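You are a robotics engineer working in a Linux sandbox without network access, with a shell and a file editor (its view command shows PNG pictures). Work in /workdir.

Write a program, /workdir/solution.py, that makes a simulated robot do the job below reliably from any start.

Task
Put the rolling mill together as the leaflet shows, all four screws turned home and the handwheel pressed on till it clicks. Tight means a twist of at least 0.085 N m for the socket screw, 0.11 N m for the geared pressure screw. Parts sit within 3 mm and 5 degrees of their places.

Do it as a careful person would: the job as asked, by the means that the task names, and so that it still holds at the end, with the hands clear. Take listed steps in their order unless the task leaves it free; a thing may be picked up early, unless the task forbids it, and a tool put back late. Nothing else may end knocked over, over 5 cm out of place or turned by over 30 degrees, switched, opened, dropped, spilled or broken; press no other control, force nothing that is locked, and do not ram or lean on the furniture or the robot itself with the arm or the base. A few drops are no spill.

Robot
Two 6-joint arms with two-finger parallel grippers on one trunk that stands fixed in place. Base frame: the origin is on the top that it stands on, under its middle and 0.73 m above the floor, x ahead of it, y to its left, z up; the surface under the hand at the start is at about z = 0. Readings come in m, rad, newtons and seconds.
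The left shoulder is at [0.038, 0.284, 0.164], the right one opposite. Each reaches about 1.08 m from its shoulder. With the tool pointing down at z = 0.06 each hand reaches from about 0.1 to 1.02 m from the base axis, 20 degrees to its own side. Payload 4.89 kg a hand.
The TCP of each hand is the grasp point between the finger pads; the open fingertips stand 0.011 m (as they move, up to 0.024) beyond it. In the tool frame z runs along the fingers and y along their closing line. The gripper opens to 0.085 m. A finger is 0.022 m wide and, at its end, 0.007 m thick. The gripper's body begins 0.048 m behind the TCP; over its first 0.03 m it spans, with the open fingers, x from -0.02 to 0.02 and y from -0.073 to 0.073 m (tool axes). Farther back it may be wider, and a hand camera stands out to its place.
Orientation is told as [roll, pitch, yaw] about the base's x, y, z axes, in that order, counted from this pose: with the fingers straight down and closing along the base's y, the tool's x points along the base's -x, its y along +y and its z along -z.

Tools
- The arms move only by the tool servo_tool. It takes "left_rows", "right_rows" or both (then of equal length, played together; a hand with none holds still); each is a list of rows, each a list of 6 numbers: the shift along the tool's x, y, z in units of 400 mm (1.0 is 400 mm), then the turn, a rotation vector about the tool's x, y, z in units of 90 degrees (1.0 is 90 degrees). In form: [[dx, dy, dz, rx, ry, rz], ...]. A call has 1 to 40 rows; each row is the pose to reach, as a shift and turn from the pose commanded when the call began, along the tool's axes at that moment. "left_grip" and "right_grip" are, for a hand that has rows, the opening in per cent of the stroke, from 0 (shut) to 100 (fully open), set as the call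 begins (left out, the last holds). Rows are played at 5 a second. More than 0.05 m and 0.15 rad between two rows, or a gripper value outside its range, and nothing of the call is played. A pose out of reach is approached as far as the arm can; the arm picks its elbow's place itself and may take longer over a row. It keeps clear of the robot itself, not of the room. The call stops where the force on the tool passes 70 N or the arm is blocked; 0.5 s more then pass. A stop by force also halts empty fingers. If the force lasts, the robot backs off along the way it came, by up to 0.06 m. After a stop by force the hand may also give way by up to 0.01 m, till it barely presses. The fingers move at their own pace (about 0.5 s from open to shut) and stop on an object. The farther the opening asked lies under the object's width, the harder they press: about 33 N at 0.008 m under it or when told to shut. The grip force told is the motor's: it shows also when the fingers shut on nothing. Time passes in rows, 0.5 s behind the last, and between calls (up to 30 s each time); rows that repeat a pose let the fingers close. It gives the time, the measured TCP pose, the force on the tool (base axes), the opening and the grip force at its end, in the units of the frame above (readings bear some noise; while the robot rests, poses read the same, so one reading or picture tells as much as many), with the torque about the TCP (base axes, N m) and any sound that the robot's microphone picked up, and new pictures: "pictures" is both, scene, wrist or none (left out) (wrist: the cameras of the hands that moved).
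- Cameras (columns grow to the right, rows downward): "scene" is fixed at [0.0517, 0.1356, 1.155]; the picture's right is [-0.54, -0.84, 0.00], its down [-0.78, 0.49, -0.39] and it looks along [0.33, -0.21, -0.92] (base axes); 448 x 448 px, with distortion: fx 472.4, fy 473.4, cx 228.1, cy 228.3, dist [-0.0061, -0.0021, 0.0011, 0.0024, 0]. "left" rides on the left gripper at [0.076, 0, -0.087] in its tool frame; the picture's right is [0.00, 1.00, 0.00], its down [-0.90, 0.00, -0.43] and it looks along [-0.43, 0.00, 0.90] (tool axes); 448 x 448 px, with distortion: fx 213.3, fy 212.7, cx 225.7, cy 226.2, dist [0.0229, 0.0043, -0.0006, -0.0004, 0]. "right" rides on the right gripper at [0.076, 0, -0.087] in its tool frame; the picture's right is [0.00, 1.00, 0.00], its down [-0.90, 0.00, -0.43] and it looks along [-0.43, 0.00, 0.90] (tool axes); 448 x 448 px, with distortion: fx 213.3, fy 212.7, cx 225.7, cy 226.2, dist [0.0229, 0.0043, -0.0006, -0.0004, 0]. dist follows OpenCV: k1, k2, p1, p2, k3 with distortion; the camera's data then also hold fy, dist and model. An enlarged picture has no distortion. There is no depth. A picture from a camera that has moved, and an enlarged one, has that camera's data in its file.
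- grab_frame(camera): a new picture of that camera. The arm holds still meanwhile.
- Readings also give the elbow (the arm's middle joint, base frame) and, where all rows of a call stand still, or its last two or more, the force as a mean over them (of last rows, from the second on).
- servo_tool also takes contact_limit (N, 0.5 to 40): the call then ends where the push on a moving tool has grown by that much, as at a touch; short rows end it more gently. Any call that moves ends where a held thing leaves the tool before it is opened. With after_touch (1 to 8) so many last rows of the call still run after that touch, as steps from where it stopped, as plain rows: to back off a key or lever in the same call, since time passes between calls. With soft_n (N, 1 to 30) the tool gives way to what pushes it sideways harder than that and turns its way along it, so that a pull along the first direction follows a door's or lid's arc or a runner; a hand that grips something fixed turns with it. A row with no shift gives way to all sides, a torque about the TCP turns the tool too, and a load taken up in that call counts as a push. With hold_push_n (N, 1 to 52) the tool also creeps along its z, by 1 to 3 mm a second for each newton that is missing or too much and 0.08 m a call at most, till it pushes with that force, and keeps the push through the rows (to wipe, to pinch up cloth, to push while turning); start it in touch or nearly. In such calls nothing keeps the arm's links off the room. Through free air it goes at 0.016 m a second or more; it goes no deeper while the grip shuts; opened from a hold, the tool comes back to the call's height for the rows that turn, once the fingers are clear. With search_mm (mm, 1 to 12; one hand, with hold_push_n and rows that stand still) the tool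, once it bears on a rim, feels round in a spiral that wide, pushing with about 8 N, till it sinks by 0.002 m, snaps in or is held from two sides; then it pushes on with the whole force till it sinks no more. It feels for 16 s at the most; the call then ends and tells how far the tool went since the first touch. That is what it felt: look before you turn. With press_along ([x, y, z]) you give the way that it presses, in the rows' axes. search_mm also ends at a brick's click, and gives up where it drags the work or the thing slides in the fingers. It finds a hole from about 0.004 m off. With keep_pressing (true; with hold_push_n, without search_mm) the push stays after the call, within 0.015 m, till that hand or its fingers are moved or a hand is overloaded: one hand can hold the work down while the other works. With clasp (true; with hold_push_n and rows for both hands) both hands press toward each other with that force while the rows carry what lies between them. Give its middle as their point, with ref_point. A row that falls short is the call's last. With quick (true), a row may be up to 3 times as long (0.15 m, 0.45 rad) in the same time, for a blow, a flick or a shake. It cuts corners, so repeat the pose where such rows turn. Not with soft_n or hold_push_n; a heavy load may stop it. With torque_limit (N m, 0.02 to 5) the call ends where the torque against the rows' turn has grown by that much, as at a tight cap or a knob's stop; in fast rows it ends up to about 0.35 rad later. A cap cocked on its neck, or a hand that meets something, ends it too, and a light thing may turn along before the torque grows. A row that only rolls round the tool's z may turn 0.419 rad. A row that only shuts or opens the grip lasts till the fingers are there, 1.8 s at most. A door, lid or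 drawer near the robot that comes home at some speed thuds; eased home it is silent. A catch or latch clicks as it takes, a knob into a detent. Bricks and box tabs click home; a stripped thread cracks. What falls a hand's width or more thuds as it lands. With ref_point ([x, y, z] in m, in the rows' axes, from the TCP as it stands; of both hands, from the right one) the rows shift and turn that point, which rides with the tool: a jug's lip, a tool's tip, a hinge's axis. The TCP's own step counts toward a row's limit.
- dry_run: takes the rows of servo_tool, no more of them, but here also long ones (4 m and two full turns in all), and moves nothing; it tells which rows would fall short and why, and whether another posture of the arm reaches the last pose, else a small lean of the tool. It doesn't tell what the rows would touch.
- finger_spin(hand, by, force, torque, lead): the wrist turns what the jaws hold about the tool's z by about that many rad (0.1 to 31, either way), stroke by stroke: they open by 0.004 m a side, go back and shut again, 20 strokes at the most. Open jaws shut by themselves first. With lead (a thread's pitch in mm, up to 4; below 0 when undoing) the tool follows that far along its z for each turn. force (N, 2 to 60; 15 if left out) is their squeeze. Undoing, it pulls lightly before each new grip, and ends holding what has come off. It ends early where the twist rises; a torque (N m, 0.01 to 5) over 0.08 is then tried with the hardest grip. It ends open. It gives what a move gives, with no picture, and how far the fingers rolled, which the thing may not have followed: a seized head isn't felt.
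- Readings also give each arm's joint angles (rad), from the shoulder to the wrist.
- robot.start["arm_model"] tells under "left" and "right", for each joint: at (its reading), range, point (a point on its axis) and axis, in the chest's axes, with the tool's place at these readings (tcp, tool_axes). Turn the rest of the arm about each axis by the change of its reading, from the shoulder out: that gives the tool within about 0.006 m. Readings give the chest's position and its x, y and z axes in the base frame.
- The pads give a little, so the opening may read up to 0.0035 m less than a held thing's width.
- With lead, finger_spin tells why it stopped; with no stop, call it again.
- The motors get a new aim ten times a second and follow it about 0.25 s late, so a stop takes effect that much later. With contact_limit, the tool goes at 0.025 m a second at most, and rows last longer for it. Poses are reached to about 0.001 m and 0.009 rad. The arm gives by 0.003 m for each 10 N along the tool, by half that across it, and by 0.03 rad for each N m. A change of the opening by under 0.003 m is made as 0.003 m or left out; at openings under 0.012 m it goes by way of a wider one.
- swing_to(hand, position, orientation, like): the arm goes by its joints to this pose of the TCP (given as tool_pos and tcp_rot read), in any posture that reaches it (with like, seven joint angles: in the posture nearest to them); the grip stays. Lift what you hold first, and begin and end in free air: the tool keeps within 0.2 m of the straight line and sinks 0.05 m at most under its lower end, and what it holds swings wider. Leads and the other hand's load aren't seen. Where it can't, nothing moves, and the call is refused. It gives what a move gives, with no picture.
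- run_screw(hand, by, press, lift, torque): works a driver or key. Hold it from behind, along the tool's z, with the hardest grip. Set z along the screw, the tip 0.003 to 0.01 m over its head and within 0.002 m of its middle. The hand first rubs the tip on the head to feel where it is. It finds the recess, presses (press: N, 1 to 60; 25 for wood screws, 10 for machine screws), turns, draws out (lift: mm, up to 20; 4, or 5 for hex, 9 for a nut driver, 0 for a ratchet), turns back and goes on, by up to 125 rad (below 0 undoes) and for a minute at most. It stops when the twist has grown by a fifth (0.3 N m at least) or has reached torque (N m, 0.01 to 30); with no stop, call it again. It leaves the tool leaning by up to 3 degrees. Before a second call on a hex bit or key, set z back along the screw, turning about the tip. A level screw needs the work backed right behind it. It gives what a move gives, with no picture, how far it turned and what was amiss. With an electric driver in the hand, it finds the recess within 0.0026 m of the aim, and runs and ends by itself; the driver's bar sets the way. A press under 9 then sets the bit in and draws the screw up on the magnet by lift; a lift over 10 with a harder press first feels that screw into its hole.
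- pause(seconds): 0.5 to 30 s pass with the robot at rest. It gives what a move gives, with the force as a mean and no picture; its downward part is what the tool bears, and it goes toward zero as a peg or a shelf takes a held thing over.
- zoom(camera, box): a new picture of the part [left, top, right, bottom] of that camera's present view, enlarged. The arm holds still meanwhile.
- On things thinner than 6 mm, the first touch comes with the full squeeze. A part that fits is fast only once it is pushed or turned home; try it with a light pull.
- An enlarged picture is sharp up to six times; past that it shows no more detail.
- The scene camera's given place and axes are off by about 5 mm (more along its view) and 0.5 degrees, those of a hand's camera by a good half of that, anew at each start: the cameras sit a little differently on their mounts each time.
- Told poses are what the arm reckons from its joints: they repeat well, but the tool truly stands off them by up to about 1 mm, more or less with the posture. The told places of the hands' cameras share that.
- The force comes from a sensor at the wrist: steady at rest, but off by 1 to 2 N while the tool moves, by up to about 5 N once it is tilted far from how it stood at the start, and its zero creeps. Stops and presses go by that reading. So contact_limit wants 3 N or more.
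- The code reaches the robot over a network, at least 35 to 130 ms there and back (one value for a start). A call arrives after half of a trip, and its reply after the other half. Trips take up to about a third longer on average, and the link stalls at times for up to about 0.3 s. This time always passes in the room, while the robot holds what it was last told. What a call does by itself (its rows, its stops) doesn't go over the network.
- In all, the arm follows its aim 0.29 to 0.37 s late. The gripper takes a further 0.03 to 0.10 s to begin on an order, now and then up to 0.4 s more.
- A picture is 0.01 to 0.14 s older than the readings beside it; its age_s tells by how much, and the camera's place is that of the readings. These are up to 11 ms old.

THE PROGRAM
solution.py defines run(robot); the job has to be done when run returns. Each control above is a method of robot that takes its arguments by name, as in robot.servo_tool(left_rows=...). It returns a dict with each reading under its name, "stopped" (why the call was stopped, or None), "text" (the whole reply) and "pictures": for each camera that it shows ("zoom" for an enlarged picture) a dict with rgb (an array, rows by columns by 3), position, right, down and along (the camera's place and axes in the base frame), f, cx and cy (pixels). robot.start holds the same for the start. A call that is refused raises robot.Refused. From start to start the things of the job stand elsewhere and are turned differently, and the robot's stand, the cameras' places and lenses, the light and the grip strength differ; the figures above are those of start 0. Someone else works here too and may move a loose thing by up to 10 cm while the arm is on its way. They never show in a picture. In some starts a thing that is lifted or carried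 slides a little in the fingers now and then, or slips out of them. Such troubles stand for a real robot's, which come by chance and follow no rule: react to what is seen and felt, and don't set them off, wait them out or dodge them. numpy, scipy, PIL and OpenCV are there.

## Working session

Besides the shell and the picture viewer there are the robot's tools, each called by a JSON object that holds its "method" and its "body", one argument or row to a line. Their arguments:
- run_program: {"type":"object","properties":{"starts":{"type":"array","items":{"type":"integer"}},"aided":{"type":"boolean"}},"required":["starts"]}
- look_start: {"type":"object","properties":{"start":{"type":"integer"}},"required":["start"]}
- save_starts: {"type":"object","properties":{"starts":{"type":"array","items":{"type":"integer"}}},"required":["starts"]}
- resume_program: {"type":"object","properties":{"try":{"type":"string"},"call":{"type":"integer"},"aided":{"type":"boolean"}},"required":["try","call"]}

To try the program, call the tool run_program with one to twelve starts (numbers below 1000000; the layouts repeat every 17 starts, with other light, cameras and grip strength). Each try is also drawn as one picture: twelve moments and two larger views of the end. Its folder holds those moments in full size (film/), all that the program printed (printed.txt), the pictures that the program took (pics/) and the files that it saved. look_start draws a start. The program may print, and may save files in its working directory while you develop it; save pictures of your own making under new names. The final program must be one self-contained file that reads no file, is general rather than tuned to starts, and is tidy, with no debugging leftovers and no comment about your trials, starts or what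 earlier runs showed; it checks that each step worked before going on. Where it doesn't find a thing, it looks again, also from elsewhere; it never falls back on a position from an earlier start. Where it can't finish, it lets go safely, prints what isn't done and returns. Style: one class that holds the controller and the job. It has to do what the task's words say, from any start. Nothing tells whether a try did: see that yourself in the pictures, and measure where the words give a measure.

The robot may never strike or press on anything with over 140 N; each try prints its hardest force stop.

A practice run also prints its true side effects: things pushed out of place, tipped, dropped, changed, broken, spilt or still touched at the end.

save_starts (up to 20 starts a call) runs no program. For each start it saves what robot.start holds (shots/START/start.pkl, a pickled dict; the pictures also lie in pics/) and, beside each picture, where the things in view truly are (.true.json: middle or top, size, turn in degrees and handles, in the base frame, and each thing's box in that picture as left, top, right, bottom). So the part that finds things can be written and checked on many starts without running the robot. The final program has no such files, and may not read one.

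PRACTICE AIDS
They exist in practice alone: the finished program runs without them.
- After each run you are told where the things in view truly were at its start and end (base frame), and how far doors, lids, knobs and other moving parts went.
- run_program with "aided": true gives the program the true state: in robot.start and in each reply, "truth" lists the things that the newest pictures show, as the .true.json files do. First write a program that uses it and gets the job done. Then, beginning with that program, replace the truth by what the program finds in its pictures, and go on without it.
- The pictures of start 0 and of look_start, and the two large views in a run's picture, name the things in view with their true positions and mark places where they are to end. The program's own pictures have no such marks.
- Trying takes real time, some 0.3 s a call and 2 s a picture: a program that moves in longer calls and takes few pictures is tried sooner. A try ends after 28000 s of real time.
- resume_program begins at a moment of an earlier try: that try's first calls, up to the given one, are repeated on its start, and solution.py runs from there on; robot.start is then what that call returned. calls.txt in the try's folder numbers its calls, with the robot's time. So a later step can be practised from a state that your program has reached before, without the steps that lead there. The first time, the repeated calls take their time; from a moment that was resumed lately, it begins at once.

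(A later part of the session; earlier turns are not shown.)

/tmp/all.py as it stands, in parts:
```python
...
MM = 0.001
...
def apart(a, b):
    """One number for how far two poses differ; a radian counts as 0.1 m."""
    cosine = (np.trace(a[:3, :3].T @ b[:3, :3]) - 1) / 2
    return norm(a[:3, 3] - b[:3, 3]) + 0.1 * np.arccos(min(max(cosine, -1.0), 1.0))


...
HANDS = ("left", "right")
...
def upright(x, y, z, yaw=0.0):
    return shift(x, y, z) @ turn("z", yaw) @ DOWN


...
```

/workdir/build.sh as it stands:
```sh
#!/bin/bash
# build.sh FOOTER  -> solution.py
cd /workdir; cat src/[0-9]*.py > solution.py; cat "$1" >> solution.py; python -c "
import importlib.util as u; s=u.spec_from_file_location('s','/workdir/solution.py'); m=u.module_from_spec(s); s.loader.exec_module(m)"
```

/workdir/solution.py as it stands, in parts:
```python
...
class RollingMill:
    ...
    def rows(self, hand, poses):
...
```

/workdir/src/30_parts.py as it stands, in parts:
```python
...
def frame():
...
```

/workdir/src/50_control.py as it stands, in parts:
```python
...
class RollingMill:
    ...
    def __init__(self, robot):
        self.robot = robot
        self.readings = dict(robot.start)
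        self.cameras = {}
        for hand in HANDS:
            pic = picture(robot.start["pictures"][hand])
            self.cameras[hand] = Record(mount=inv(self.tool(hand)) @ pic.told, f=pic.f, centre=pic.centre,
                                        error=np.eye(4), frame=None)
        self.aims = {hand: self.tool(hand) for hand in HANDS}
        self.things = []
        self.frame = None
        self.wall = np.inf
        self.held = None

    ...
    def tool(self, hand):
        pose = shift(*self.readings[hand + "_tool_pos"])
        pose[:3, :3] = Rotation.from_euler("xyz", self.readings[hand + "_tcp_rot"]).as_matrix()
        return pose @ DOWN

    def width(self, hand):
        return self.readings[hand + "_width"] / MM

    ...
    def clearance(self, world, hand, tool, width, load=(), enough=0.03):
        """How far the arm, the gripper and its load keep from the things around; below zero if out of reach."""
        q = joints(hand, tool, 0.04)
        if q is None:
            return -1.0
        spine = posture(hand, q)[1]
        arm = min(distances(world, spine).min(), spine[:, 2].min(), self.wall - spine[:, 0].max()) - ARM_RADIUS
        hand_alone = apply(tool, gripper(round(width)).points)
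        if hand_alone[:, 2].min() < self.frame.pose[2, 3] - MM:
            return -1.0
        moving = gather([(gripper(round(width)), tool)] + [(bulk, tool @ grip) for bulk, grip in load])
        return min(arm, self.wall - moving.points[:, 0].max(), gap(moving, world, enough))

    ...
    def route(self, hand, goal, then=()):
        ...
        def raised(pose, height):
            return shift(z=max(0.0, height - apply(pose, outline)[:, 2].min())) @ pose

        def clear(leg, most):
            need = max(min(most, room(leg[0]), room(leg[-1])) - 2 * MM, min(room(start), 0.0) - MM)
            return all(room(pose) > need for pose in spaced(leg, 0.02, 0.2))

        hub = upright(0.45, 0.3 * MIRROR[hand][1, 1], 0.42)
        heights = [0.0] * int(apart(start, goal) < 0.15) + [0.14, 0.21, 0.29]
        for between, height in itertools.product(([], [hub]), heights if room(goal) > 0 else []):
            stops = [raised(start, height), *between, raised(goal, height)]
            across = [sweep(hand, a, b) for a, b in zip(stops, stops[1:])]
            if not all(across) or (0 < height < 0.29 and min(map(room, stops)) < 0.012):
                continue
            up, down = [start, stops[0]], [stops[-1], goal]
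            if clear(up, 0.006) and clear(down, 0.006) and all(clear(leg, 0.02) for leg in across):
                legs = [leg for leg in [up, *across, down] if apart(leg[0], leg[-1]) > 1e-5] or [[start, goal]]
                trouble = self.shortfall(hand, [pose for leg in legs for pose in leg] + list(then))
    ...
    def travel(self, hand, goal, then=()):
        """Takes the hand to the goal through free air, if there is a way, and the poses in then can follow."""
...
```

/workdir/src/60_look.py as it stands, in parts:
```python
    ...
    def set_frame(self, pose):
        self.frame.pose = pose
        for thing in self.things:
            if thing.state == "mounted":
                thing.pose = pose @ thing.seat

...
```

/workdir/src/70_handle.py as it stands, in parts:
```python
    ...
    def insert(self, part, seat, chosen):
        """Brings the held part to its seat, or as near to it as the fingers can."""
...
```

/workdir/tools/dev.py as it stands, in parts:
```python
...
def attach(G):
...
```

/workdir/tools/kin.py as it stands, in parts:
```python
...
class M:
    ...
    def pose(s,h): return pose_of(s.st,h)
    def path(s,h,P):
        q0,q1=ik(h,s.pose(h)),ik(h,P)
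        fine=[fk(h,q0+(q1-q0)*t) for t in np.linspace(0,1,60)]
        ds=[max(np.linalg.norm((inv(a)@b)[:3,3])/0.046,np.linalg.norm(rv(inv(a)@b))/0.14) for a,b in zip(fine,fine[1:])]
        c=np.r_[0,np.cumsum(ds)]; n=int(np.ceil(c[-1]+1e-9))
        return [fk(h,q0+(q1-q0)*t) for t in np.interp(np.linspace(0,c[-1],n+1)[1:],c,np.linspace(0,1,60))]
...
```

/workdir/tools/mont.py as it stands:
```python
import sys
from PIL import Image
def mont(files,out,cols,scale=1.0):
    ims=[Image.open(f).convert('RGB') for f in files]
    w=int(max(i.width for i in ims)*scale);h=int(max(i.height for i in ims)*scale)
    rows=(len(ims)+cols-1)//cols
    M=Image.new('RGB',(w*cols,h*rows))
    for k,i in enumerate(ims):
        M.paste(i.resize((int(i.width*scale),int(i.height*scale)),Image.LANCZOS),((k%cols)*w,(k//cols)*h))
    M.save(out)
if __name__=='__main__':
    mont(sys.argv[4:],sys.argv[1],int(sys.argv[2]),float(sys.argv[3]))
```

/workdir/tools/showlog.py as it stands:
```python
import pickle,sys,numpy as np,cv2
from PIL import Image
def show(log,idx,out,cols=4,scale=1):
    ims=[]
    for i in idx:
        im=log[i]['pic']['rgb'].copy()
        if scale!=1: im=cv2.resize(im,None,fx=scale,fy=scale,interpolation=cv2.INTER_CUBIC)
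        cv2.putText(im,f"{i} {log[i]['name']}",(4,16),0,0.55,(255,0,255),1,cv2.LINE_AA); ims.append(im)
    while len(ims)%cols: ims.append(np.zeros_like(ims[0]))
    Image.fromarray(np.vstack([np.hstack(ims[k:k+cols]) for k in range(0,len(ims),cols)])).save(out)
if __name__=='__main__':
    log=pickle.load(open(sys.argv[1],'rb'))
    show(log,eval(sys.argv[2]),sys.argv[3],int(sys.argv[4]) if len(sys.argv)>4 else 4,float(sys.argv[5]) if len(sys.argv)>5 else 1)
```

```bash
cd /workdir
tail -40 runs/006_start1/solution.py; python - <<'EOF'
import pickle
for k in (1,2,4,11):
    log=pickle.load(open(f'/workdir/runs/006_start{k}/log.pkl','rb'))
    print(k,len(log),[l['name'] for l in log][:40], log[0].keys())
EOF
python tools/mont.py v/a.png 6 0.6 $(for k in $(seq 0 16); do ls shots/$k/pics/*scene.png; done)
```

```text
import sys,os,time
sys.path.insert(0,'/workdir/tools')
from kin import *
def run(robot):
    m=M(robot); log=[]; t0=time.time(); print('T0',t0)
    def tiles(h):
        r=robot.grab_frame(camera=h); log.append(dict(name='full',h=h,pic=r['pictures'][h],pose=m.pose(h),truth=r.get('truth')))
        for t in (0,120):
            for l in (44,154,264):
                r=robot.zoom(camera=h,box=[l,t,l+140,t+140]); log.append(dict(name='tile',h=h,pic=r['pictures']['zoom'],pose=m.pose(h),truth=r.get('truth')))
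    m.go({'left':downpose(0.38,0.12,0.45),'right':downpose(0.40,-0.62,0.45)})
    print(m.st['text'])
    tiles('left'); tiles('right')
    m.go({'left':downpose(0.40,0.42,0.45),'right':downpose(0.38,-0.22,0.45)})
    print(m.st['text'])
    tiles('right')
    pickle.dump(log,open('log.pkl','wb')); print('T1',time.time(),time.time()-t0)
import pickle
1 21 ['full', 'tile', 'tile', 'tile', 'tile', 'tile', 'tile', 'full', 'tile', 'tile', 'tile', 'tile', 'tile', 'tile', 'full', 'tile', 'tile', 'tile', 'tile', 'tile', 'tile'] dict_keys(['name', 'h', 'pic', 'pose', 'truth'])
2 21 ['full', 'tile', 'tile', 'tile', 'tile', 'tile', 'tile', 'full', 'tile', 'tile', 'tile', 'tile', 'tile', 'tile', 'full', 'tile', 'tile', 'tile', 'tile', 'tile', 'tile'] dict_keys(['name', 'h', 'pic', 'pose', 'truth'])
4 21 ['full', 'tile', 'tile', 'tile', 'tile', 'tile', 'tile', 'full', 'tile', 'tile', 'tile', 'tile', 'tile', 'tile', 'full', 'tile', 'tile', 'tile', 'tile', 'tile', 'tile'] dict_keys(['name', 'h', 'pic', 'pose', 'truth'])
11 21 ['full', 'tile', 'tile', 'tile', 'tile', 'tile', 'tile', 'full', 'tile', 'tile', 'tile', 'tile', 'tile', 'tile', 'full', 'tile', 'tile', 'tile', 'tile', 'tile', 'tile'] dict_keys(['name', 'h', 'pic', 'pose', 'truth'])
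```

View /workdir/v/a.png

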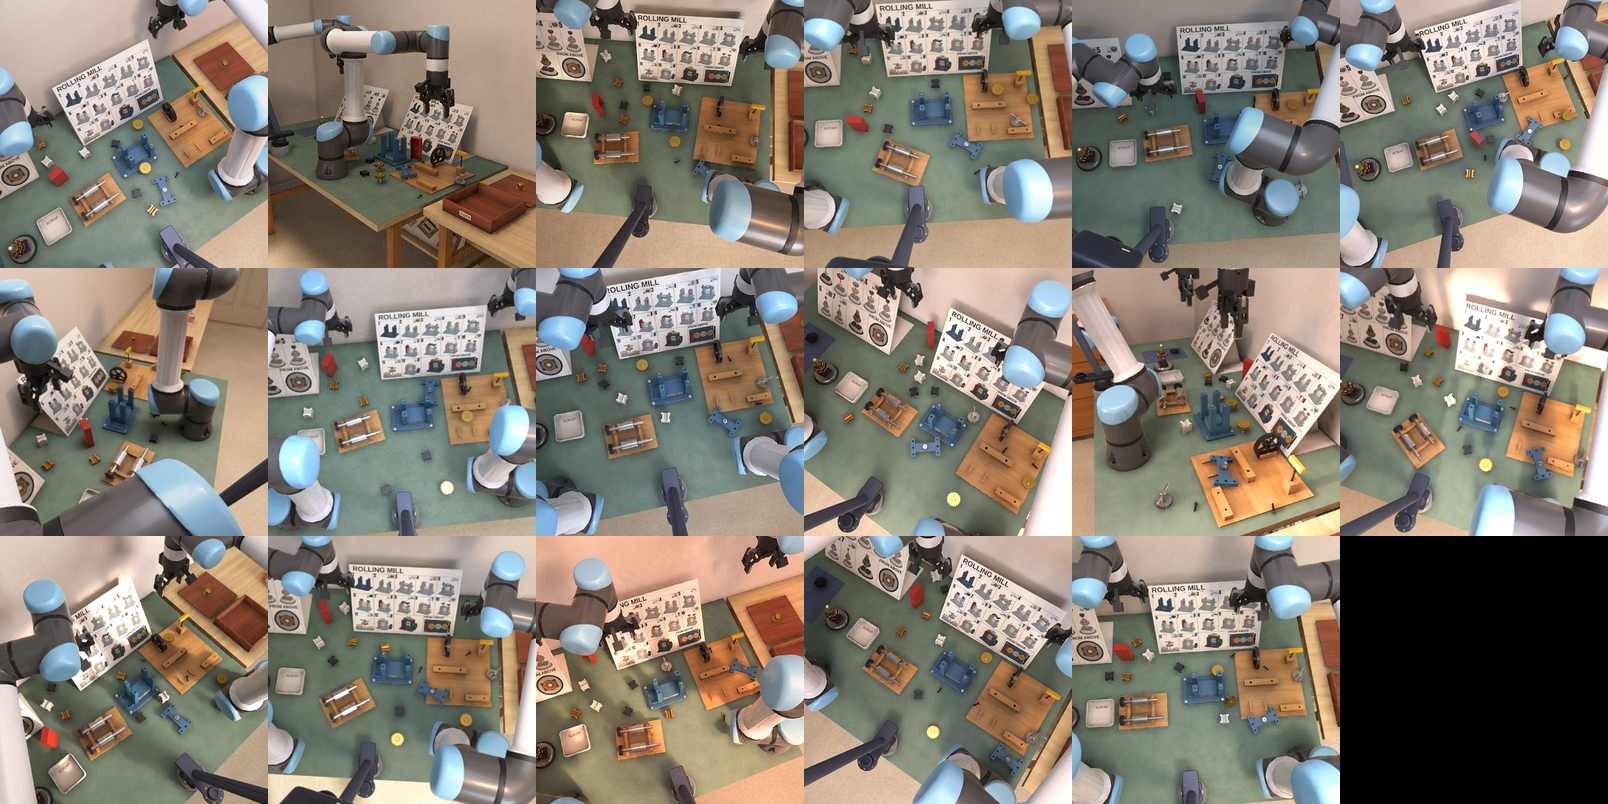

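```bash
cd /workdir && python tools/showlog.py runs/006_start11/log.pkl "[0,7,14,15,16,17,18,19,20,1,2,3]" v/a.png 4 0.9; python - <<'EOF'
import pickle,json,glob,numpy as np
for k in range(17):
    s=pickle.load(open(f'/workdir/shots/{k}/start.pkl','rb'))
    S={}
    for f in glob.glob(f'/workdir/shots/{k}/pics/*.true.json'):
        d=json.load(open(f)); L=d if isinstance(d,list) else d.get('things',d)
        for t in L: S[(t['name'],tuple(t['centre']))]=t
    print(k,s['left_tool_pos'],s['right_tool_pos'],s['chest position'],[(n[:9],c,t['yaw']) for (n,c),t in S.items() if 'leaflet' in n or 'rest' in n or 'frame' in n or 'tray' in n][:4])
print(d.keys())
EOF
```

```text
0 [0.5196, 0.2115, 0.3369] [0.6608, -0.3829, 0.309] [0.0001, 0.0002, 0.1639] []
1 [0.3815, -0.0733, 0.3931] [0.2066, -0.9177, 0.357] [0.0001, -0.0001, 0.164] []
2 [0.547, 0.125, 0.3599] [0.4827, -0.3482, 0.3693] [0.0001, -0.0001, 0.1639] []
3 [0.4648, 0.0975, 0.3752] [0.4893, -0.2746, 0.3573] [-0.0001, -0.0001, 0.1639] []
4 [0.3877, -0.0296, 0.3364] [0.5748, -0.5338, 0.3036] [0.0002, 0.0001, 0.164] []
5 [0.5597, -0.0393, 0.3321] [0.4237, -0.5278, 0.3451] [0.0, -0.0001, 0.1639] []
6 [0.4676, -0.0832, 0.3485] [0.3505, -0.8928, 0.335] [0.0, 0.0001, 0.1642] []
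7 [0.6025, 0.1931, 0.3078] [0.6056, -0.4093, 0.3507] [-0.0001, 0.0001, 0.164] []
8 [0.4658, 0.0913, 0.3665] [0.4749, -0.2986, 0.317] [-0.0001, 0.0001, 0.1639] []
9 [0.5943, 0.2339, 0.3305] [0.5229, -0.2034, 0.3807] [0.0001, -0.0001, 0.1641] []
10 [0.3882, -0.0139, 0.3752] [0.3875, -0.4739, 0.403] [0.0001, -0.0001, 0.164] []
11 [0.4582, 0.1267, 0.3898] [0.4895, -0.2739, 0.3943] [-0.0, 0.0001, 0.1641] []
12 [0.4644, 0.0984, 0.383] [0.5183, -0.3497, 0.3238] [0.0001, -0.0, 0.164] []
13 [0.5446, 0.1347, 0.3417] [0.4379, -0.3507, 0.3925] [0.0001, -0.0002, 0.1643] []
14 [0.4721, 0.0494, 0.3985] [0.5784, -0.4852, 0.3978] [0.0001, -0.0, 0.164] []
15 [0.5426, 0.1434, 0.3406] [0.5007, -0.3407, 0.3917] [-0.0001, -0.0, 0.1641] []
16 [0.6049, 0.1624, 0.3168] [0.5148, -0.2232, 0.3808] [-0.0, 0.0001, 0.164] []
dict_keys(['time_s', 'things'])
```

View /workdir/v/a.png

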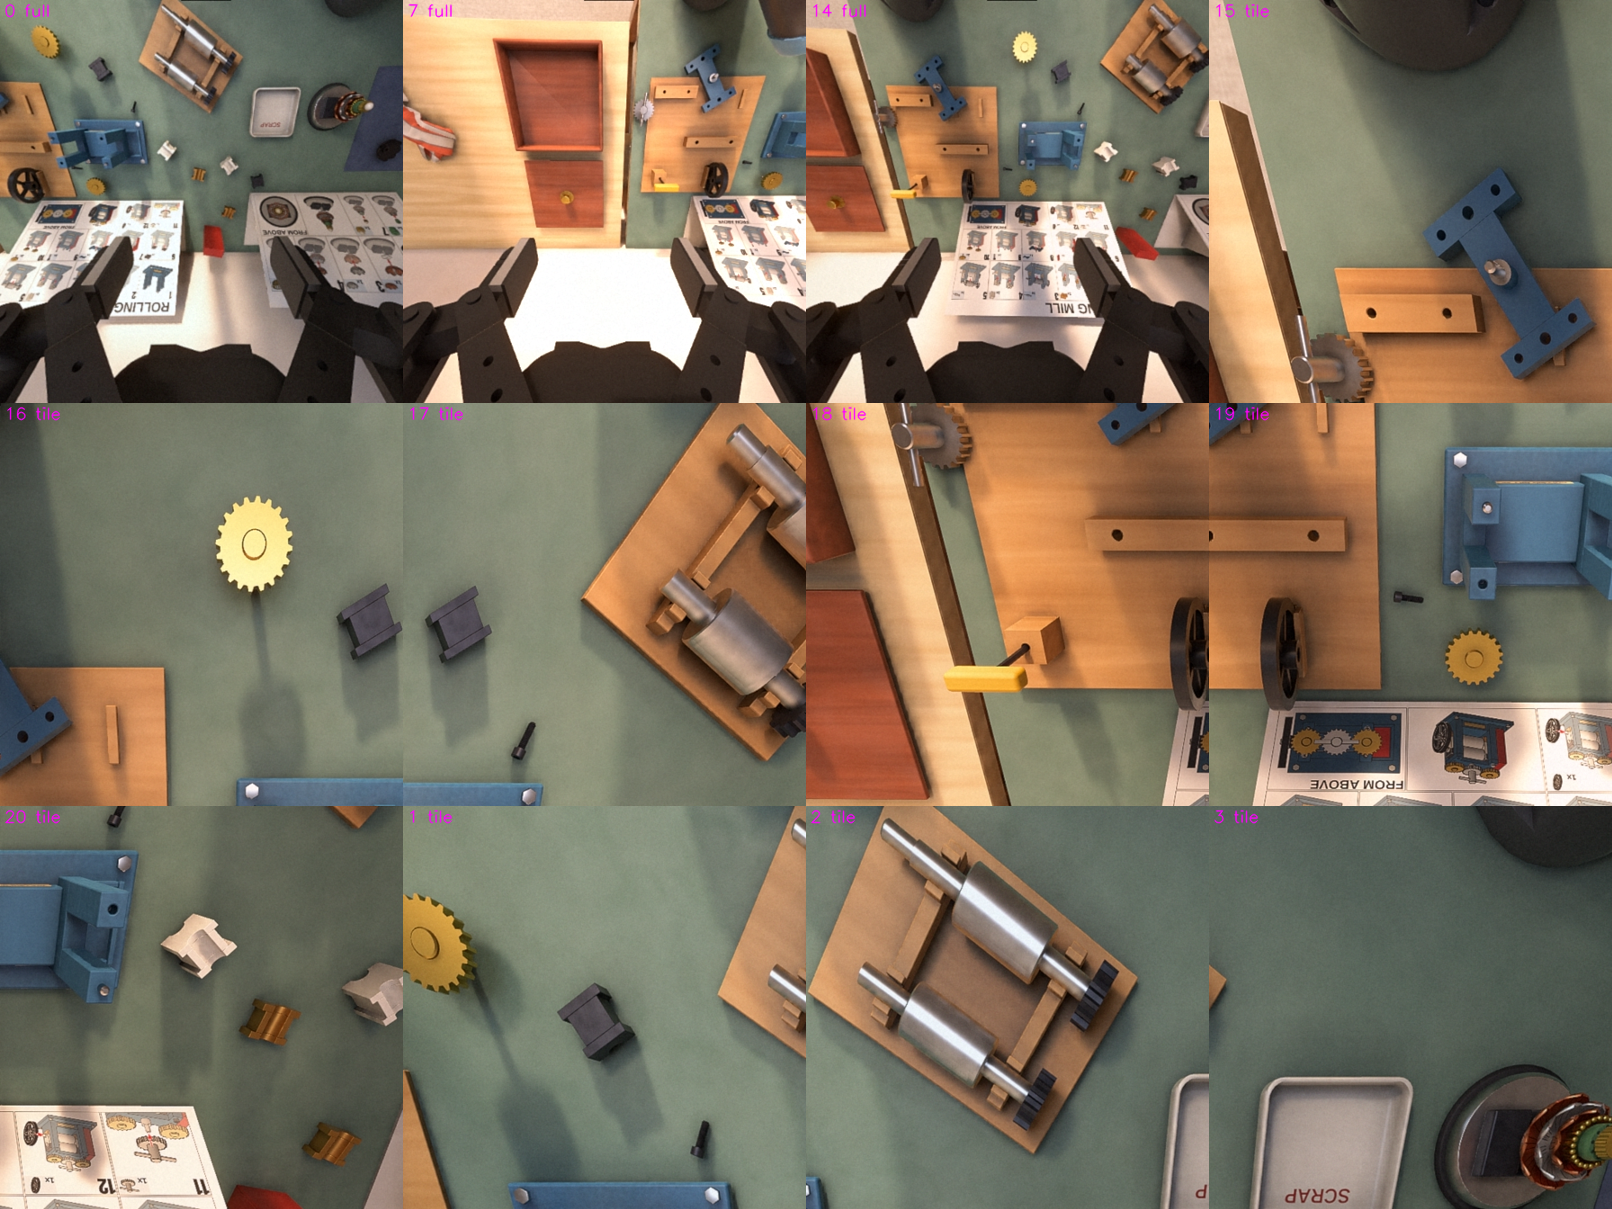

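```bash
cd /workdir && python - <<'EOF'
s=open('src/50_control.py').read()
s=s.replace('''        self.wall = np.inf
''','''        self.table, self.wall = 0.0, np.inf
''')
s=s.replace("self.frame.pose[2, 3] - MM:","self.table - MM:")
s=s.replace('''        heights = [0.0] * int(apart(start, goal) < 0.15) + [0.14, 0.21, 0.29]
''','''        heights = ([0.0] * int(apart(start, goal) < 0.15) + [0.14, 0.21]) * bool(self.things) + [0.29]
''')
open('src/50_control.py','w').write(s)
s=open('src/60_look.py').read()
s=s.replace('''        self.frame.pose = pose
''','''        self.frame.pose, self.table = pose, pose[2, 3]
''')
open('src/60_look.py','w').write(s)
EOF
cat > foot/survey.py <<'EOF'


def run(robot):
    import sys, traceback, pickle
    sys.path.insert(0, '/workdir/tools')
    import dev
    m = dev.attach(globals())(robot)
    log = []
    try:
        for k, y in enumerate((-0.85, -0.6, -0.35, -0.1, 0.15, 0.4)):
            h = HANDS[y < 0]
            ok = m.travel(h, upright((0.33, 0.46)[k % 2], y, 0.45))
            tiles = []
            for t in (0, 124):
                for l in (20, 154, 288):
                    r = m.robot.zoom(camera=h, box=[l, t, l + 140, t + 140])
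                    tiles.append((r['pictures']['zoom'], r.get('truth')))
            log.append(dict(ok=ok, hand=h, tool=m.tool(h), tiles=tiles, width=m.width(h)))
        pickle.dump(log, open('log.pkl', 'wb')); m.log('done')
    except Exception:
        traceback.print_exc(file=m.logf); print('failed')
EOF
./build.sh foot/survey.py
```

```text
(no output)
```

{"method": "run_program", "body": {
  "starts": [0,1,2,3,4,5,6,7,8],
  "aided": true
}}

```text
start 0: the program ran to its end; ended at 26 s after 52 calls; force stops 0; side effects: none; picture: runs/022_start0/film.png
truly, at the start (base frame, m): bronze bearing middle [0.157, -0.01, 0.009], turned -71.0 degrees; bronze bearing middle [0.642, 0.243, 0.009], turned 86.0 degrees; white nylon saddle middle [0.504, 0.103, 0.019], turned -78.0 degrees; white nylon saddle middle [0.551, 0.254, 0.019], turned 110.0 degrees; black pressure block middle [0.248, 0.007, 0.009], turned 166.0 degrees; black pressure block middle [0.476, -0.03, 0.009], turned -135.0 degrees; long roller middle [0.278, 0.149, 0.031], turned -177.0 degrees; short roller middle [0.349, 0.164, 0.031], turned -177.0 degrees; red gear guard middle [0.456, 0.237, 0.059], turned 13.0 degrees; blue bridge middle [0.197, -0.094, 0.02], turned 166.0 degrees; geared tee handle middle [0.397, -0.439, 0.027], turned -169.0 degrees; socket screw middle [0.224, -0.173, 0.004], turned -175.0 degrees; geared pressure screw middle [0.31, -0.074, 0.021], turned -76.0 degrees; geared pressure screw middle [0.491, -0.154, 0.021], turned 51.0 degrees; black handwheel middle [0.462, -0.292, 0.053], turned 1.0 degrees; yellow hex key middle [0.464, -0.438, 0.064], turned -89.0 degrees
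truly, at the end (base frame, m): bronze bearing middle [0.157, -0.01, 0.009], turned -71.0 degrees; bronze bearing middle [0.642, 0.243, 0.009], turned 86.0 degrees; white nylon saddle middle [0.504, 0.103, 0.019], turned -78.0 degrees; white nylon saddle middle [0.551, 0.254, 0.019], turned 110.0 degrees; black pressure block middle [0.248, 0.007, 0.009], turned 166.0 degrees; black pressure block middle [0.476, -0.03, 0.009], turned -135.0 degrees; long roller middle [0.278, 0.149, 0.031], turned -177.0 degrees; short roller middle [0.349, 0.164, 0.031], turned -177.0 degrees; red gear guard middle [0.456, 0.237, 0.059], turned 13.0 degrees; blue bridge middle [0.197, -0.094, 0.02], turned 166.0 degrees; geared tee handle middle [0.397, -0.439, 0.027], turned -169.0 degrees; socket screw middle [0.389, -0.324, 0.01], turned -174.0 degrees; socket screw middle [0.224, -0.173, 0.004], turned -175.0 degrees; geared pressure screw middle [0.31, -0.074, 0.021], turned -76.0 degrees; geared pressure screw middle [0.491, -0.154, 0.021], turned 51.0 degrees; black handwheel middle [0.462, -0.292, 0.053], turned 1.0 degrees

start 1: the program ran to its end; ended at 26 s after 52 calls; force stops 0; side effects: none; picture: runs/022_start1/film.png
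truly, at the start (base frame, m): bronze bearing middle [0.481, -0.404, 0.009], turned -176.0 degrees; bronze bearing middle [0.467, -0.323, 0.009], turned 108.0 degrees; white nylon saddle middle [0.452, -0.197, 0.019], turned 108.0 degrees; white nylon saddle middle [0.695, -0.239, 0.019], turned -116.0 degrees; black pressure block middle [0.273, -0.42, 0.009], turned -162.0 degrees; black pressure block middle [0.162, -0.53, 0.009], turned -102.0 degrees; long roller middle [0.198, -0.24, 0.031], turned 154.0 degrees; short roller middle [0.268, -0.262, 0.031], turned 154.0 degrees; red gear guard middle [0.468, -0.547, 0.059], turned -170.0 degrees; blue bridge middle [0.303, -0.654, 0.034], turned -117.0 degrees; geared tee handle middle [0.416, -0.877, 0.025], turned -180.0 degrees; socket screw middle [0.458, -0.609, 0.008], turned 44.0 degrees; socket screw middle [0.198, -0.85, 0.004], turned -103.0 degrees; geared pressure screw middle [0.165, -0.641, 0.021], turned -103.0 degrees; geared pressure screw middle [0.24, -0.537, 0.021], turned 149.0 degrees; black handwheel middle [0.481, -0.68, 0.053], turned 0.0 degrees
truly, at the end (base frame, m): bronze bearing middle [0.481, -0.404, 0.009], turned -176.0 degrees; bronze bearing middle [0.467, -0.323, 0.009], turned 108.0 degrees; white nylon saddle middle [0.452, -0.197, 0.019], turned 108.0 degrees; white nylon saddle middle [0.695, -0.239, 0.019], turned -116.0 degrees; black pressure block middle [0.273, -0.42, 0.009], turned -162.0 degrees; black pressure block middle [0.162, -0.53, 0.009], turned -102.0 degrees; long roller middle [0.198, -0.24, 0.031], turned 154.0 degrees; short roller middle [0.268, -0.262, 0.031], turned 154.0 degrees; red gear guard middle [0.468, -0.547, 0.059], turned -170.0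 degrees; blue bridge middle [0.303, -0.654, 0.034], turned -117.0 degrees; geared tee handle middle [0.416, -0.877, 0.025], turned -180.0 degrees; socket screw middle [0.458, -0.609, 0.008], turned 44.0 degrees; socket screw middle [0.198, -0.85, 0.004], turned -103.0 degrees; geared pressure screw middle [0.165, -0.641, 0.021], turned -103.0 degrees; geared pressure screw middle [0.24, -0.537, 0.021], turned 149.0 degrees; black handwheel middle [0.481, -0.68, 0.053], turned 0.0 degrees

start 2: the program ran to its end; ended at 26 s after 52 calls; force stops 0; side effects: none; picture: runs/022_start2/film.png
truly, at the start (base frame, m): bronze bearing middle [0.35, 0.136, 0.009], turned 71.0 degrees; bronze bearing middle [0.52, 0.185, 0.009], turned -20.0 degrees; white nylon saddle middle [0.649, 0.26, 0.019], turned -137.0 degrees; white nylon saddle middle [0.507, -0.083, 0.019], turned -18.0 degrees; black pressure block middle [0.419, 0.144, 0.009], turned -98.0 degrees; black pressure block middle [0.511, 0.053, 0.009], turned -84.0 degrees; long roller middle [0.193, 0.145, 0.031], turned -172.0 degrees; short roller middle [0.262, 0.166, 0.031], turned -172.0 degrees; red gear guard middle [0.393, 0.24, 0.059], turned -74.0 degrees; blue bridge middle [0.154, -0.246, 0.023], turned -118.0 degrees; geared tee handle middle [0.308, -0.433, 0.027], turned -171.0 degrees; socket screw middle [0.36, -0.286, 0.01], turned -45.0 degrees; socket screw middle [0.189, -0.112, 0.004], turned 171.0 degrees; geared pressure screw middle [0.269, -0.096, 0.021], turned 11.0 degrees; geared pressure screw middle [0.439, 0.039, 0.021], turned 103.0 degrees; black handwheel middle [0.435, -0.27, 0.053], turned -4.0 degrees
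truly, at the end (base frame, m): bronze bearing middle [0.35, 0.136, 0.009], turned 71.0 degrees; bronze bearing middle [0.52, 0.185, 0.009], turned -20.0 degrees; white nylon saddle middle [0.649, 0.26, 0.019], turned -137.0 degrees; white nylon saddle middle [0.507, -0.083, 0.019], turned -18.0 degrees; black pressure block middle [0.419, 0.144, 0.009], turned -98.0 degrees; black pressure block middle [0.511, 0.053, 0.009], turned -84.0 degrees; long roller middle [0.193, 0.145, 0.031], turned -172.0 degrees; short roller middle [0.262, 0.166, 0.031], turned -172.0 degrees; red gear guard middle [0.393, 0.24, 0.059], turned -74.0 degrees; blue bridge middle [0.154, -0.246, 0.023], turned -118.0 degrees; geared tee handle middle [0.308, -0.433, 0.027], turned -171.0 degrees; socket screw middle [0.36, -0.286, 0.01], turned -45.0 degrees; socket screw middle [0.189, -0.112, 0.004], turned 171.0 degrees; geared pressure screw middle [0.269, -0.096, 0.021], turned 11.0 degrees; geared pressure screw middle [0.439, 0.039, 0.021], turned 103.0 degrees; black handwheel middle [0.435, -0.27, 0.053], turned -4.0 degrees

start 3: the program ran to its end; ended at 26 s after 52 calls; force stops 0; side effects: none; picture: runs/022_start3/film.png
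truly, at the start (base frame, m): bronze bearing middle [0.406, 0.19, 0.009], turned 77.0 degrees; bronze bearing middle [0.675, 0.253, 0.009], turned 77.0 degrees; white nylon saddle middle [0.626, 0.195, 0.019], turned -97.0 degrees; white nylon saddle middle [0.467, 0.158, 0.019], turned 60.0 degrees; black pressure block middle [0.501, -0.088, 0.009], turned 0.0 degrees; black pressure block middle [0.317, 0.111, 0.009], turned 166.0 degrees; long roller middle [0.145, 0.075, 0.031], turned 156.0 degrees; short roller middle [0.215, 0.056, 0.031], turned 156.0 degrees; red gear guard middle [0.326, 0.217, 0.059], turned -8.0 degrees; blue bridge middle [0.233, -0.194, 0.02], turned 57.0 degrees; geared tee handle middle [0.318, -0.402, 0.027], turned -132.0 degrees; socket screw middle [0.126, -0.23, 0.004], turned -119.0 degrees; geared pressure screw middle [0.399, -0.469, 0.021], turned -5.0 degrees; geared pressure screw middle [0.445, -0.334, 0.027], turned 41.0 degrees; black handwheel middle [0.481, -0.28, 0.053], turned 0.0 degrees; yellow hex key middle [0.477, -0.425, 0.064], turned -90.0 degrees
truly, at the end (base frame, m): bronze bearing middle [0.406, 0.19, 0.009], turned 77.0 degrees; bronze bearing middle [0.675, 0.253, 0.009], turned 77.0 degrees; white nylon saddle middle [0.626, 0.195, 0.019], turned -97.0 degrees; white nylon saddle middle [0.467, 0.158, 0.019], turned 60.0 degrees; black pressure block middle [0.501, -0.088, 0.009], turned 0.0 degrees; black pressure block middle [0.317, 0.111, 0.009], turned 166.0 degrees; long roller middle [0.145, 0.075, 0.031], turned 156.0 degrees; short roller middle [0.215, 0.056, 0.031], turned 156.0 degrees; red gear guard middle [0.326, 0.217, 0.059], turned -8.0 degrees; blue bridge middle [0.233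, -0.194, 0.02], turned 57.0 degrees; geared tee handle middle [0.318, -0.402, 0.027], turned -132.0 degrees; socket screw middle [0.139, -0.279, 0.004], turned 88.0 degrees; socket screw middle [0.126, -0.23, 0.004], turned -119.0 degrees; geared pressure screw middle [0.399, -0.469, 0.021], turned -5.0 degrees; geared pressure screw middle [0.445, -0.334, 0.027], turned 41.0 degrees; black handwheel middle [0.481, -0.28, 0.053], turned 0.0 degrees

start 4: the program ran to its end; ended at 26 s after 52 calls; force stops 0; side effects: none; picture: runs/022_start4/film.png
truly, at the start (base frame, m): bronze bearing middle [0.466, 0.149, 0.009], turned -58.0 degrees; bronze bearing middle [0.571, -0.056, 0.009], turned -153.0 degrees; white nylon saddle middle [0.073, -0.062, 0.019], turned -111.0 degrees; white nylon saddle middle [0.489, 0.027, 0.019], turned -42.0 degrees; black pressure block middle [0.644, -0.042, 0.009], turned 2.0 degrees; black pressure block middle [0.579, 0.023, 0.009], turned -91.0 degrees; long roller middle [0.306, -0.037, 0.031], turned -174.0 degrees; short roller middle [0.377, -0.019, 0.031], turned -174.0 degrees; red gear guard middle [0.487, -0.178, 0.059], turned 101.0 degrees; blue bridge middle [0.224, -0.237, 0.02], turned -17.0 degrees; geared tee handle middle [0.114, -0.542, 0.021], turned 180.0 degrees; socket screw middle [0.514, -0.408, 0.01], turned -73.0 degrees; socket screw middle [0.486, -0.402, 0.007], turned 67.0 degrees; geared pressure screw middle [0.235, -0.382, 0.021], turned -101.0 degrees; geared pressure screw middle [0.459, -0.556, 0.027], turned 108.0 degrees; black handwheel middle [0.481, -0.48, 0.053], turned 0.0 degrees
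truly, at the end (base frame, m): bronze bearing middle [0.466, 0.149, 0.009], turned -58.0 degrees; bronze bearing middle [0.571, -0.056, 0.009], turned -153.0 degrees; white nylon saddle middle [0.073, -0.062, 0.019], turned -111.0 degrees; white nylon saddle middle [0.489, 0.027, 0.019], turned -42.0 degrees; black pressure block middle [0.644, -0.042, 0.009], turned 2.0 degrees; black pressure block middle [0.579, 0.023, 0.009], turned -91.0 degrees; long roller middle [0.306, -0.037, 0.031], turned -174.0 degrees; short roller middle [0.377, -0.019, 0.031], turned -174.0 degrees; red gear guard middle [0.487, -0.178, 0.059], turned 101.0 degrees; blue bridge middle [0.224, -0.237, 0.02], turned -17.0 degrees; geared tee handle middle [0.114, -0.542, 0.021], turned 180.0 degrees; socket screw middle [0.514, -0.408, 0.01], turned -73.0 degrees; socket screw middle [0.486, -0.402, 0.007], turned 67.0 degrees; geared pressure screw middle [0.235, -0.382, 0.021], turned -101.0 degrees; geared pressure screw middle [0.459, -0.556, 0.027], turned 108.0 degrees; black handwheel middle [0.481, -0.48, 0.053], turned 0.0 degrees

start 5: the program ran to its end; ended at 28 s after 52 calls; force stops 0; side effects: none; picture: runs/022_start5/film.png
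truly, at the start (base frame, m): bronze bearing middle [0.149, -0.129, 0.009], turned 158.0 degrees; bronze bearing middle [0.548, 0.05, 0.009], turned -178.0 degrees; white nylon saddle middle [0.456, -0.092, 0.019], turned 114.0 degrees; white nylon saddle middle [0.497, -0.16, 0.019], turned -63.0 degrees; black pressure block middle [0.482, -0.281, 0.009], turned 42.0 degrees; black pressure block middle [0.264, -0.258, 0.009], turned -6.0 degrees; long roller middle [0.257, -0.029, 0.031], turned -179.0 degrees; short roller middle [0.329, -0.017, 0.031], turned -179.0 degrees; red gear guard middle [0.269, -0.198, 0.059], turned -65.0 degrees; blue bridge middle [0.243, -0.43, 0.029], turned -53.0 degrees; geared tee handle middle [0.431, -0.373, 0.021], turned 102.0 degrees; socket screw middle [0.194, -0.212, 0.004], turned 158.0 degrees; socket screw middle [0.438, -0.686, 0.004], turned 7.0 degrees; geared pressure screw middle [0.142, -0.55, 0.021], turned 15.0 degrees; geared pressure screw middle [0.256, -0.606, 0.027], turned 10.0 degrees; black handwheel middle [0.481, -0.48, 0.053], turned 0.0 degrees
truly, at the end (base frame, m): bronze bearing middle [0.149, -0.129, 0.009], turned 158.0 degrees; bronze bearing middle [0.548, 0.05, 0.009], turned -178.0 degrees; white nylon saddle middle [0.456, -0.092, 0.019], turned 114.0 degrees; white nylon saddle middle [0.497, -0.16, 0.019], turned -63.0 degrees; black pressure block middle [0.482, -0.281, 0.009], turned 42.0 degrees; black pressure block middle [0.264, -0.258, 0.009], turned -6.0 degrees; long roller middle [0.257, -0.029, 0.031], turned -179.0 degrees; short roller middle [0.329, -0.017, 0.031], turned -179.0 degrees; red gear guard middle [0.269, -0.198, 0.059], turned -65.0 degrees; blue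 bridge middle [0.243, -0.43, 0.029], turned -53.0 degrees; geared tee handle middle [0.431, -0.373, 0.021], turned 102.0 degrees; socket screw middle [0.194, -0.212, 0.004], turned 158.0 degrees; socket screw middle [0.438, -0.686, 0.004], turned 7.0 degrees; geared pressure screw middle [0.142, -0.55, 0.021], turned 15.0 degrees; geared pressure screw middle [0.256, -0.606, 0.027], turned 10.0 degrees; black handwheel middle [0.481, -0.48, 0.053], turned 0.0 degrees

start 6: the program ran to its end; ended at 23 s after 52 calls; force stops 0; side effects: none; picture: runs/022_start6/film.png
truly, at the start (base frame, m): bronze bearing middle [0.39, -0.127, 0.009], turned -31.0 degrees; bronze bearing middle [0.544, -0.046, 0.009], turned -16.0 degrees; white nylon saddle middle [0.623, -0.13, 0.019], turned -134.0 degrees; white nylon saddle middle [0.509, -0.265, 0.019], turned 17.0 degrees; black pressure block middle [0.241, -0.436, 0.009], turned -138.0 degrees; black pressure block middle [0.207, -0.297, 0.009], turned 5.0 degrees; long roller middle [0.223, -0.146, 0.031], turned 174.0 degrees; short roller middle [0.295, -0.143, 0.031], turned 174.0 degrees; red gear guard middle [0.451, -0.196, 0.059], turned -129.0 degrees; blue bridge middle [0.18, -0.622, 0.02], turned -154.0 degrees; geared tee handle middle [0.332, -0.756, 0.027], turned -126.0 degrees; socket screw middle [0.187, -0.394, 0.004], turned 153.0 degrees; socket screw middle [0.282, -0.634, 0.01], turned -112.0 degrees; geared pressure screw middle [0.195, -0.742, 0.021], turned -75.0 degrees; geared pressure screw middle [0.475, -0.507, 0.027], turned -64.0 degrees; black handwheel middle [0.481, -0.58, 0.053], turned 0.0 degrees
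truly, at the end (base frame, m): bronze bearing middle [0.39, -0.127, 0.009], turned -31.0 degrees; bronze bearing middle [0.544, -0.046, 0.009], turned -16.0 degrees; white nylon saddle middle [0.623, -0.13, 0.019], turned -134.0 degrees; white nylon saddle middle [0.509, -0.265, 0.019], turned 17.0 degrees; black pressure block middle [0.241, -0.436, 0.009], turned -138.0 degrees; black pressure block middle [0.207, -0.297, 0.009], turned 5.0 degrees; long roller middle [0.223, -0.146, 0.031], turned 174.0 degrees; short roller middle [0.295, -0.143, 0.031], turned 174.0 degrees; red gear guard middle [0.451, -0.196, 0.059], turned -129.0 degrees; blue bridge middle [0.18, -0.622, 0.02], turned -154.0 degrees; geared tee handle middle [0.332, -0.756, 0.027], turned -126.0 degrees; socket screw middle [0.187, -0.394, 0.004], turned 153.0 degrees; socket screw middle [0.282, -0.634, 0.01], turned -112.0 degrees; geared pressure screw middle [0.195, -0.742, 0.021], turned -75.0 degrees; geared pressure screw middle [0.475, -0.507, 0.027], turned -64.0 degrees; black handwheel middle [0.481, -0.58, 0.053], turned 0.0 degrees

start 7: the program ran to its end; ended at 25 s after 52 calls; force stops 0; side effects: none; picture: runs/022_start7/film.png
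truly, at the start (base frame, m): bronze bearing middle [0.461, 0.126, 0.009], turned 15.0 degrees; bronze bearing middle [0.547, 0.246, 0.009], turned -6.0 degrees; white nylon saddle middle [0.431, 0.351, 0.019], turned -98.0 degrees; white nylon saddle middle [0.627, 0.116, 0.019], turned -63.0 degrees; black pressure block middle [0.098, 0.064, 0.009], turned -161.0 degrees; black pressure block middle [0.213, -0.105, 0.009], turned 101.0 degrees; long roller middle [0.305, 0.147, 0.031], turned -168.0 degrees; short roller middle [0.374, 0.173, 0.031], turned -168.0 degrees; red gear guard middle [0.615, 0.253, 0.059], turned 61.0 degrees; blue bridge middle [0.474, -0.149, 0.029], turned 169.0 degrees; geared tee handle middle [0.392, -0.458, 0.027], turned 127.0 degrees; socket screw middle [0.473, -0.317, 0.01], turned -38.0 degrees; geared pressure screw middle [0.08, -0.164, 0.021], turned -122.0 degrees; geared pressure screw middle [0.346, -0.282, 0.027], turned 143.0 degrees; black handwheel middle [0.481, -0.28, 0.053], turned 0.0 degrees; yellow hex key middle [0.479, -0.426, 0.064], turned -90.0 degrees
truly, at the end (base frame, m): bronze bearing middle [0.461, 0.126, 0.009], turned 15.0 degrees; bronze bearing middle [0.547, 0.246, 0.009], turned -6.0 degrees; white nylon saddle middle [0.431, 0.351, 0.019], turned -98.0 degrees; white nylon saddle middle [0.627, 0.116, 0.019], turned -63.0 degrees; black pressure block middle [0.098, 0.064, 0.009], turned -161.0 degrees; black pressure block middle [0.213, -0.105, 0.009], turned 101.0 degrees; long roller middle [0.305, 0.147, 0.031], turned -168.0 degrees; short roller middle [0.374, 0.173, 0.031], turned -168.0 degrees; red gear guard middle [0.615, 0.253, 0.059], turned 61.0 degrees; blue bridge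 middle [0.474, -0.149, 0.029], turned 169.0 degrees; geared tee handle middle [0.392, -0.458, 0.027], turned 127.0 degrees; socket screw middle [0.181, -0.378, 0.004], turned -128.0 degrees; socket screw middle [0.473, -0.317, 0.01], turned -38.0 degrees; geared pressure screw middle [0.08, -0.164, 0.021], turned -122.0 degrees; geared pressure screw middle [0.346, -0.282, 0.027], turned 143.0 degrees; black handwheel middle [0.481, -0.28, 0.053], turned 0.0 degrees

start 8: the program ran to its end; ended at 25 s after 52 calls; force stops 0; side effects: none; picture: runs/022_start8/film.png
truly, at the start (base frame, m): bronze bearing middle [0.495, 0.274, 0.009], turned 2.0 degrees; bronze bearing middle [0.516, 0.183, 0.009], turned -107.0 degrees; white nylon saddle middle [0.372, 0.125, 0.019], turned 150.0 degrees; white nylon saddle middle [0.265, -0.027, 0.019], turned -12.0 degrees; black pressure block middle [0.488, -0.129, 0.009], turned 171.0 degrees; black pressure block middle [0.451, 0.189, 0.009], turned 127.0 degrees; long roller middle [0.19, 0.117, 0.031], turned -178.0 degrees; short roller middle [0.261, 0.131, 0.031], turned -178.0 degrees; red gear guard middle [0.616, 0.217, 0.059], turned 81.0 degrees; blue bridge middle [0.205, -0.246, 0.024], turned 45.0 degrees; geared tee handle middle [0.329, -0.435, 0.027], turned 103.0 degrees; socket screw middle [0.249, -0.397, 0.01], turned -159.0 degrees; socket screw middle [0.457, -0.33, 0.01], turned 78.0 degrees; geared pressure screw middle [0.489, 0.023, 0.021], turned 109.0 degrees; geared pressure screw middle [0.185, -0.396, 0.021], turned -80.0 degrees; black handwheel middle [0.478, -0.276, 0.053], turned -1.0 degrees
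truly, at the end (base frame, m): bronze bearing middle [0.495, 0.274, 0.009], turned 2.0 degrees; bronze bearing middle [0.516, 0.183, 0.009], turned -107.0 degrees; white nylon saddle middle [0.372, 0.125, 0.019], turned 150.0 degrees; white nylon saddle middle [0.265, -0.027, 0.019], turned -12.0 degrees; black pressure block middle [0.488, -0.129, 0.009], turned 171.0 degrees; black pressure block middle [0.451, 0.189, 0.009], turned 127.0 degrees; long roller middle [0.19, 0.117, 0.031], turned -178.0 degrees; short roller middle [0.261, 0.131, 0.031], turned -178.0 degrees; red gear guard middle [0.616, 0.217, 0.059], turned 81.0 degrees; blue bridge middle [0.205, -0.246, 0.024], turned 45.0 degrees; geared tee handle middle [0.329, -0.435, 0.027], turned 103.0 degrees; socket screw middle [0.249, -0.397, 0.01], turned -159.0 degrees; socket screw middle [0.457, -0.33, 0.01], turned 78.0 degrees; geared pressure screw middle [0.489, 0.023, 0.021], turned 109.0 degrees; geared pressure screw middle [0.185, -0.396, 0.021], turned -80.0 degrees; black handwheel middle [0.478, -0.276, 0.053], turned -1.0 degrees
```

```bash
cd /workdir; ls runs | tail -9; for d in $(ls -d runs/* | tail -9); do grep -v "True err" $d/log.txt | cut -c1-200; done
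```

```text
022_start0
022_start1
022_start2
022_start3
022_start4
022_start5
022_start6
022_start7
022_start8
[52 t25 r47] done
[52 t25 r47] done
[52 t25 r47] done
[52 t26 r48] done
[52 t26 r48] done
[52 t27 r48] done
[52 t22 r45] done
[52 t24 r48] done
[52 t25 r47] done
```

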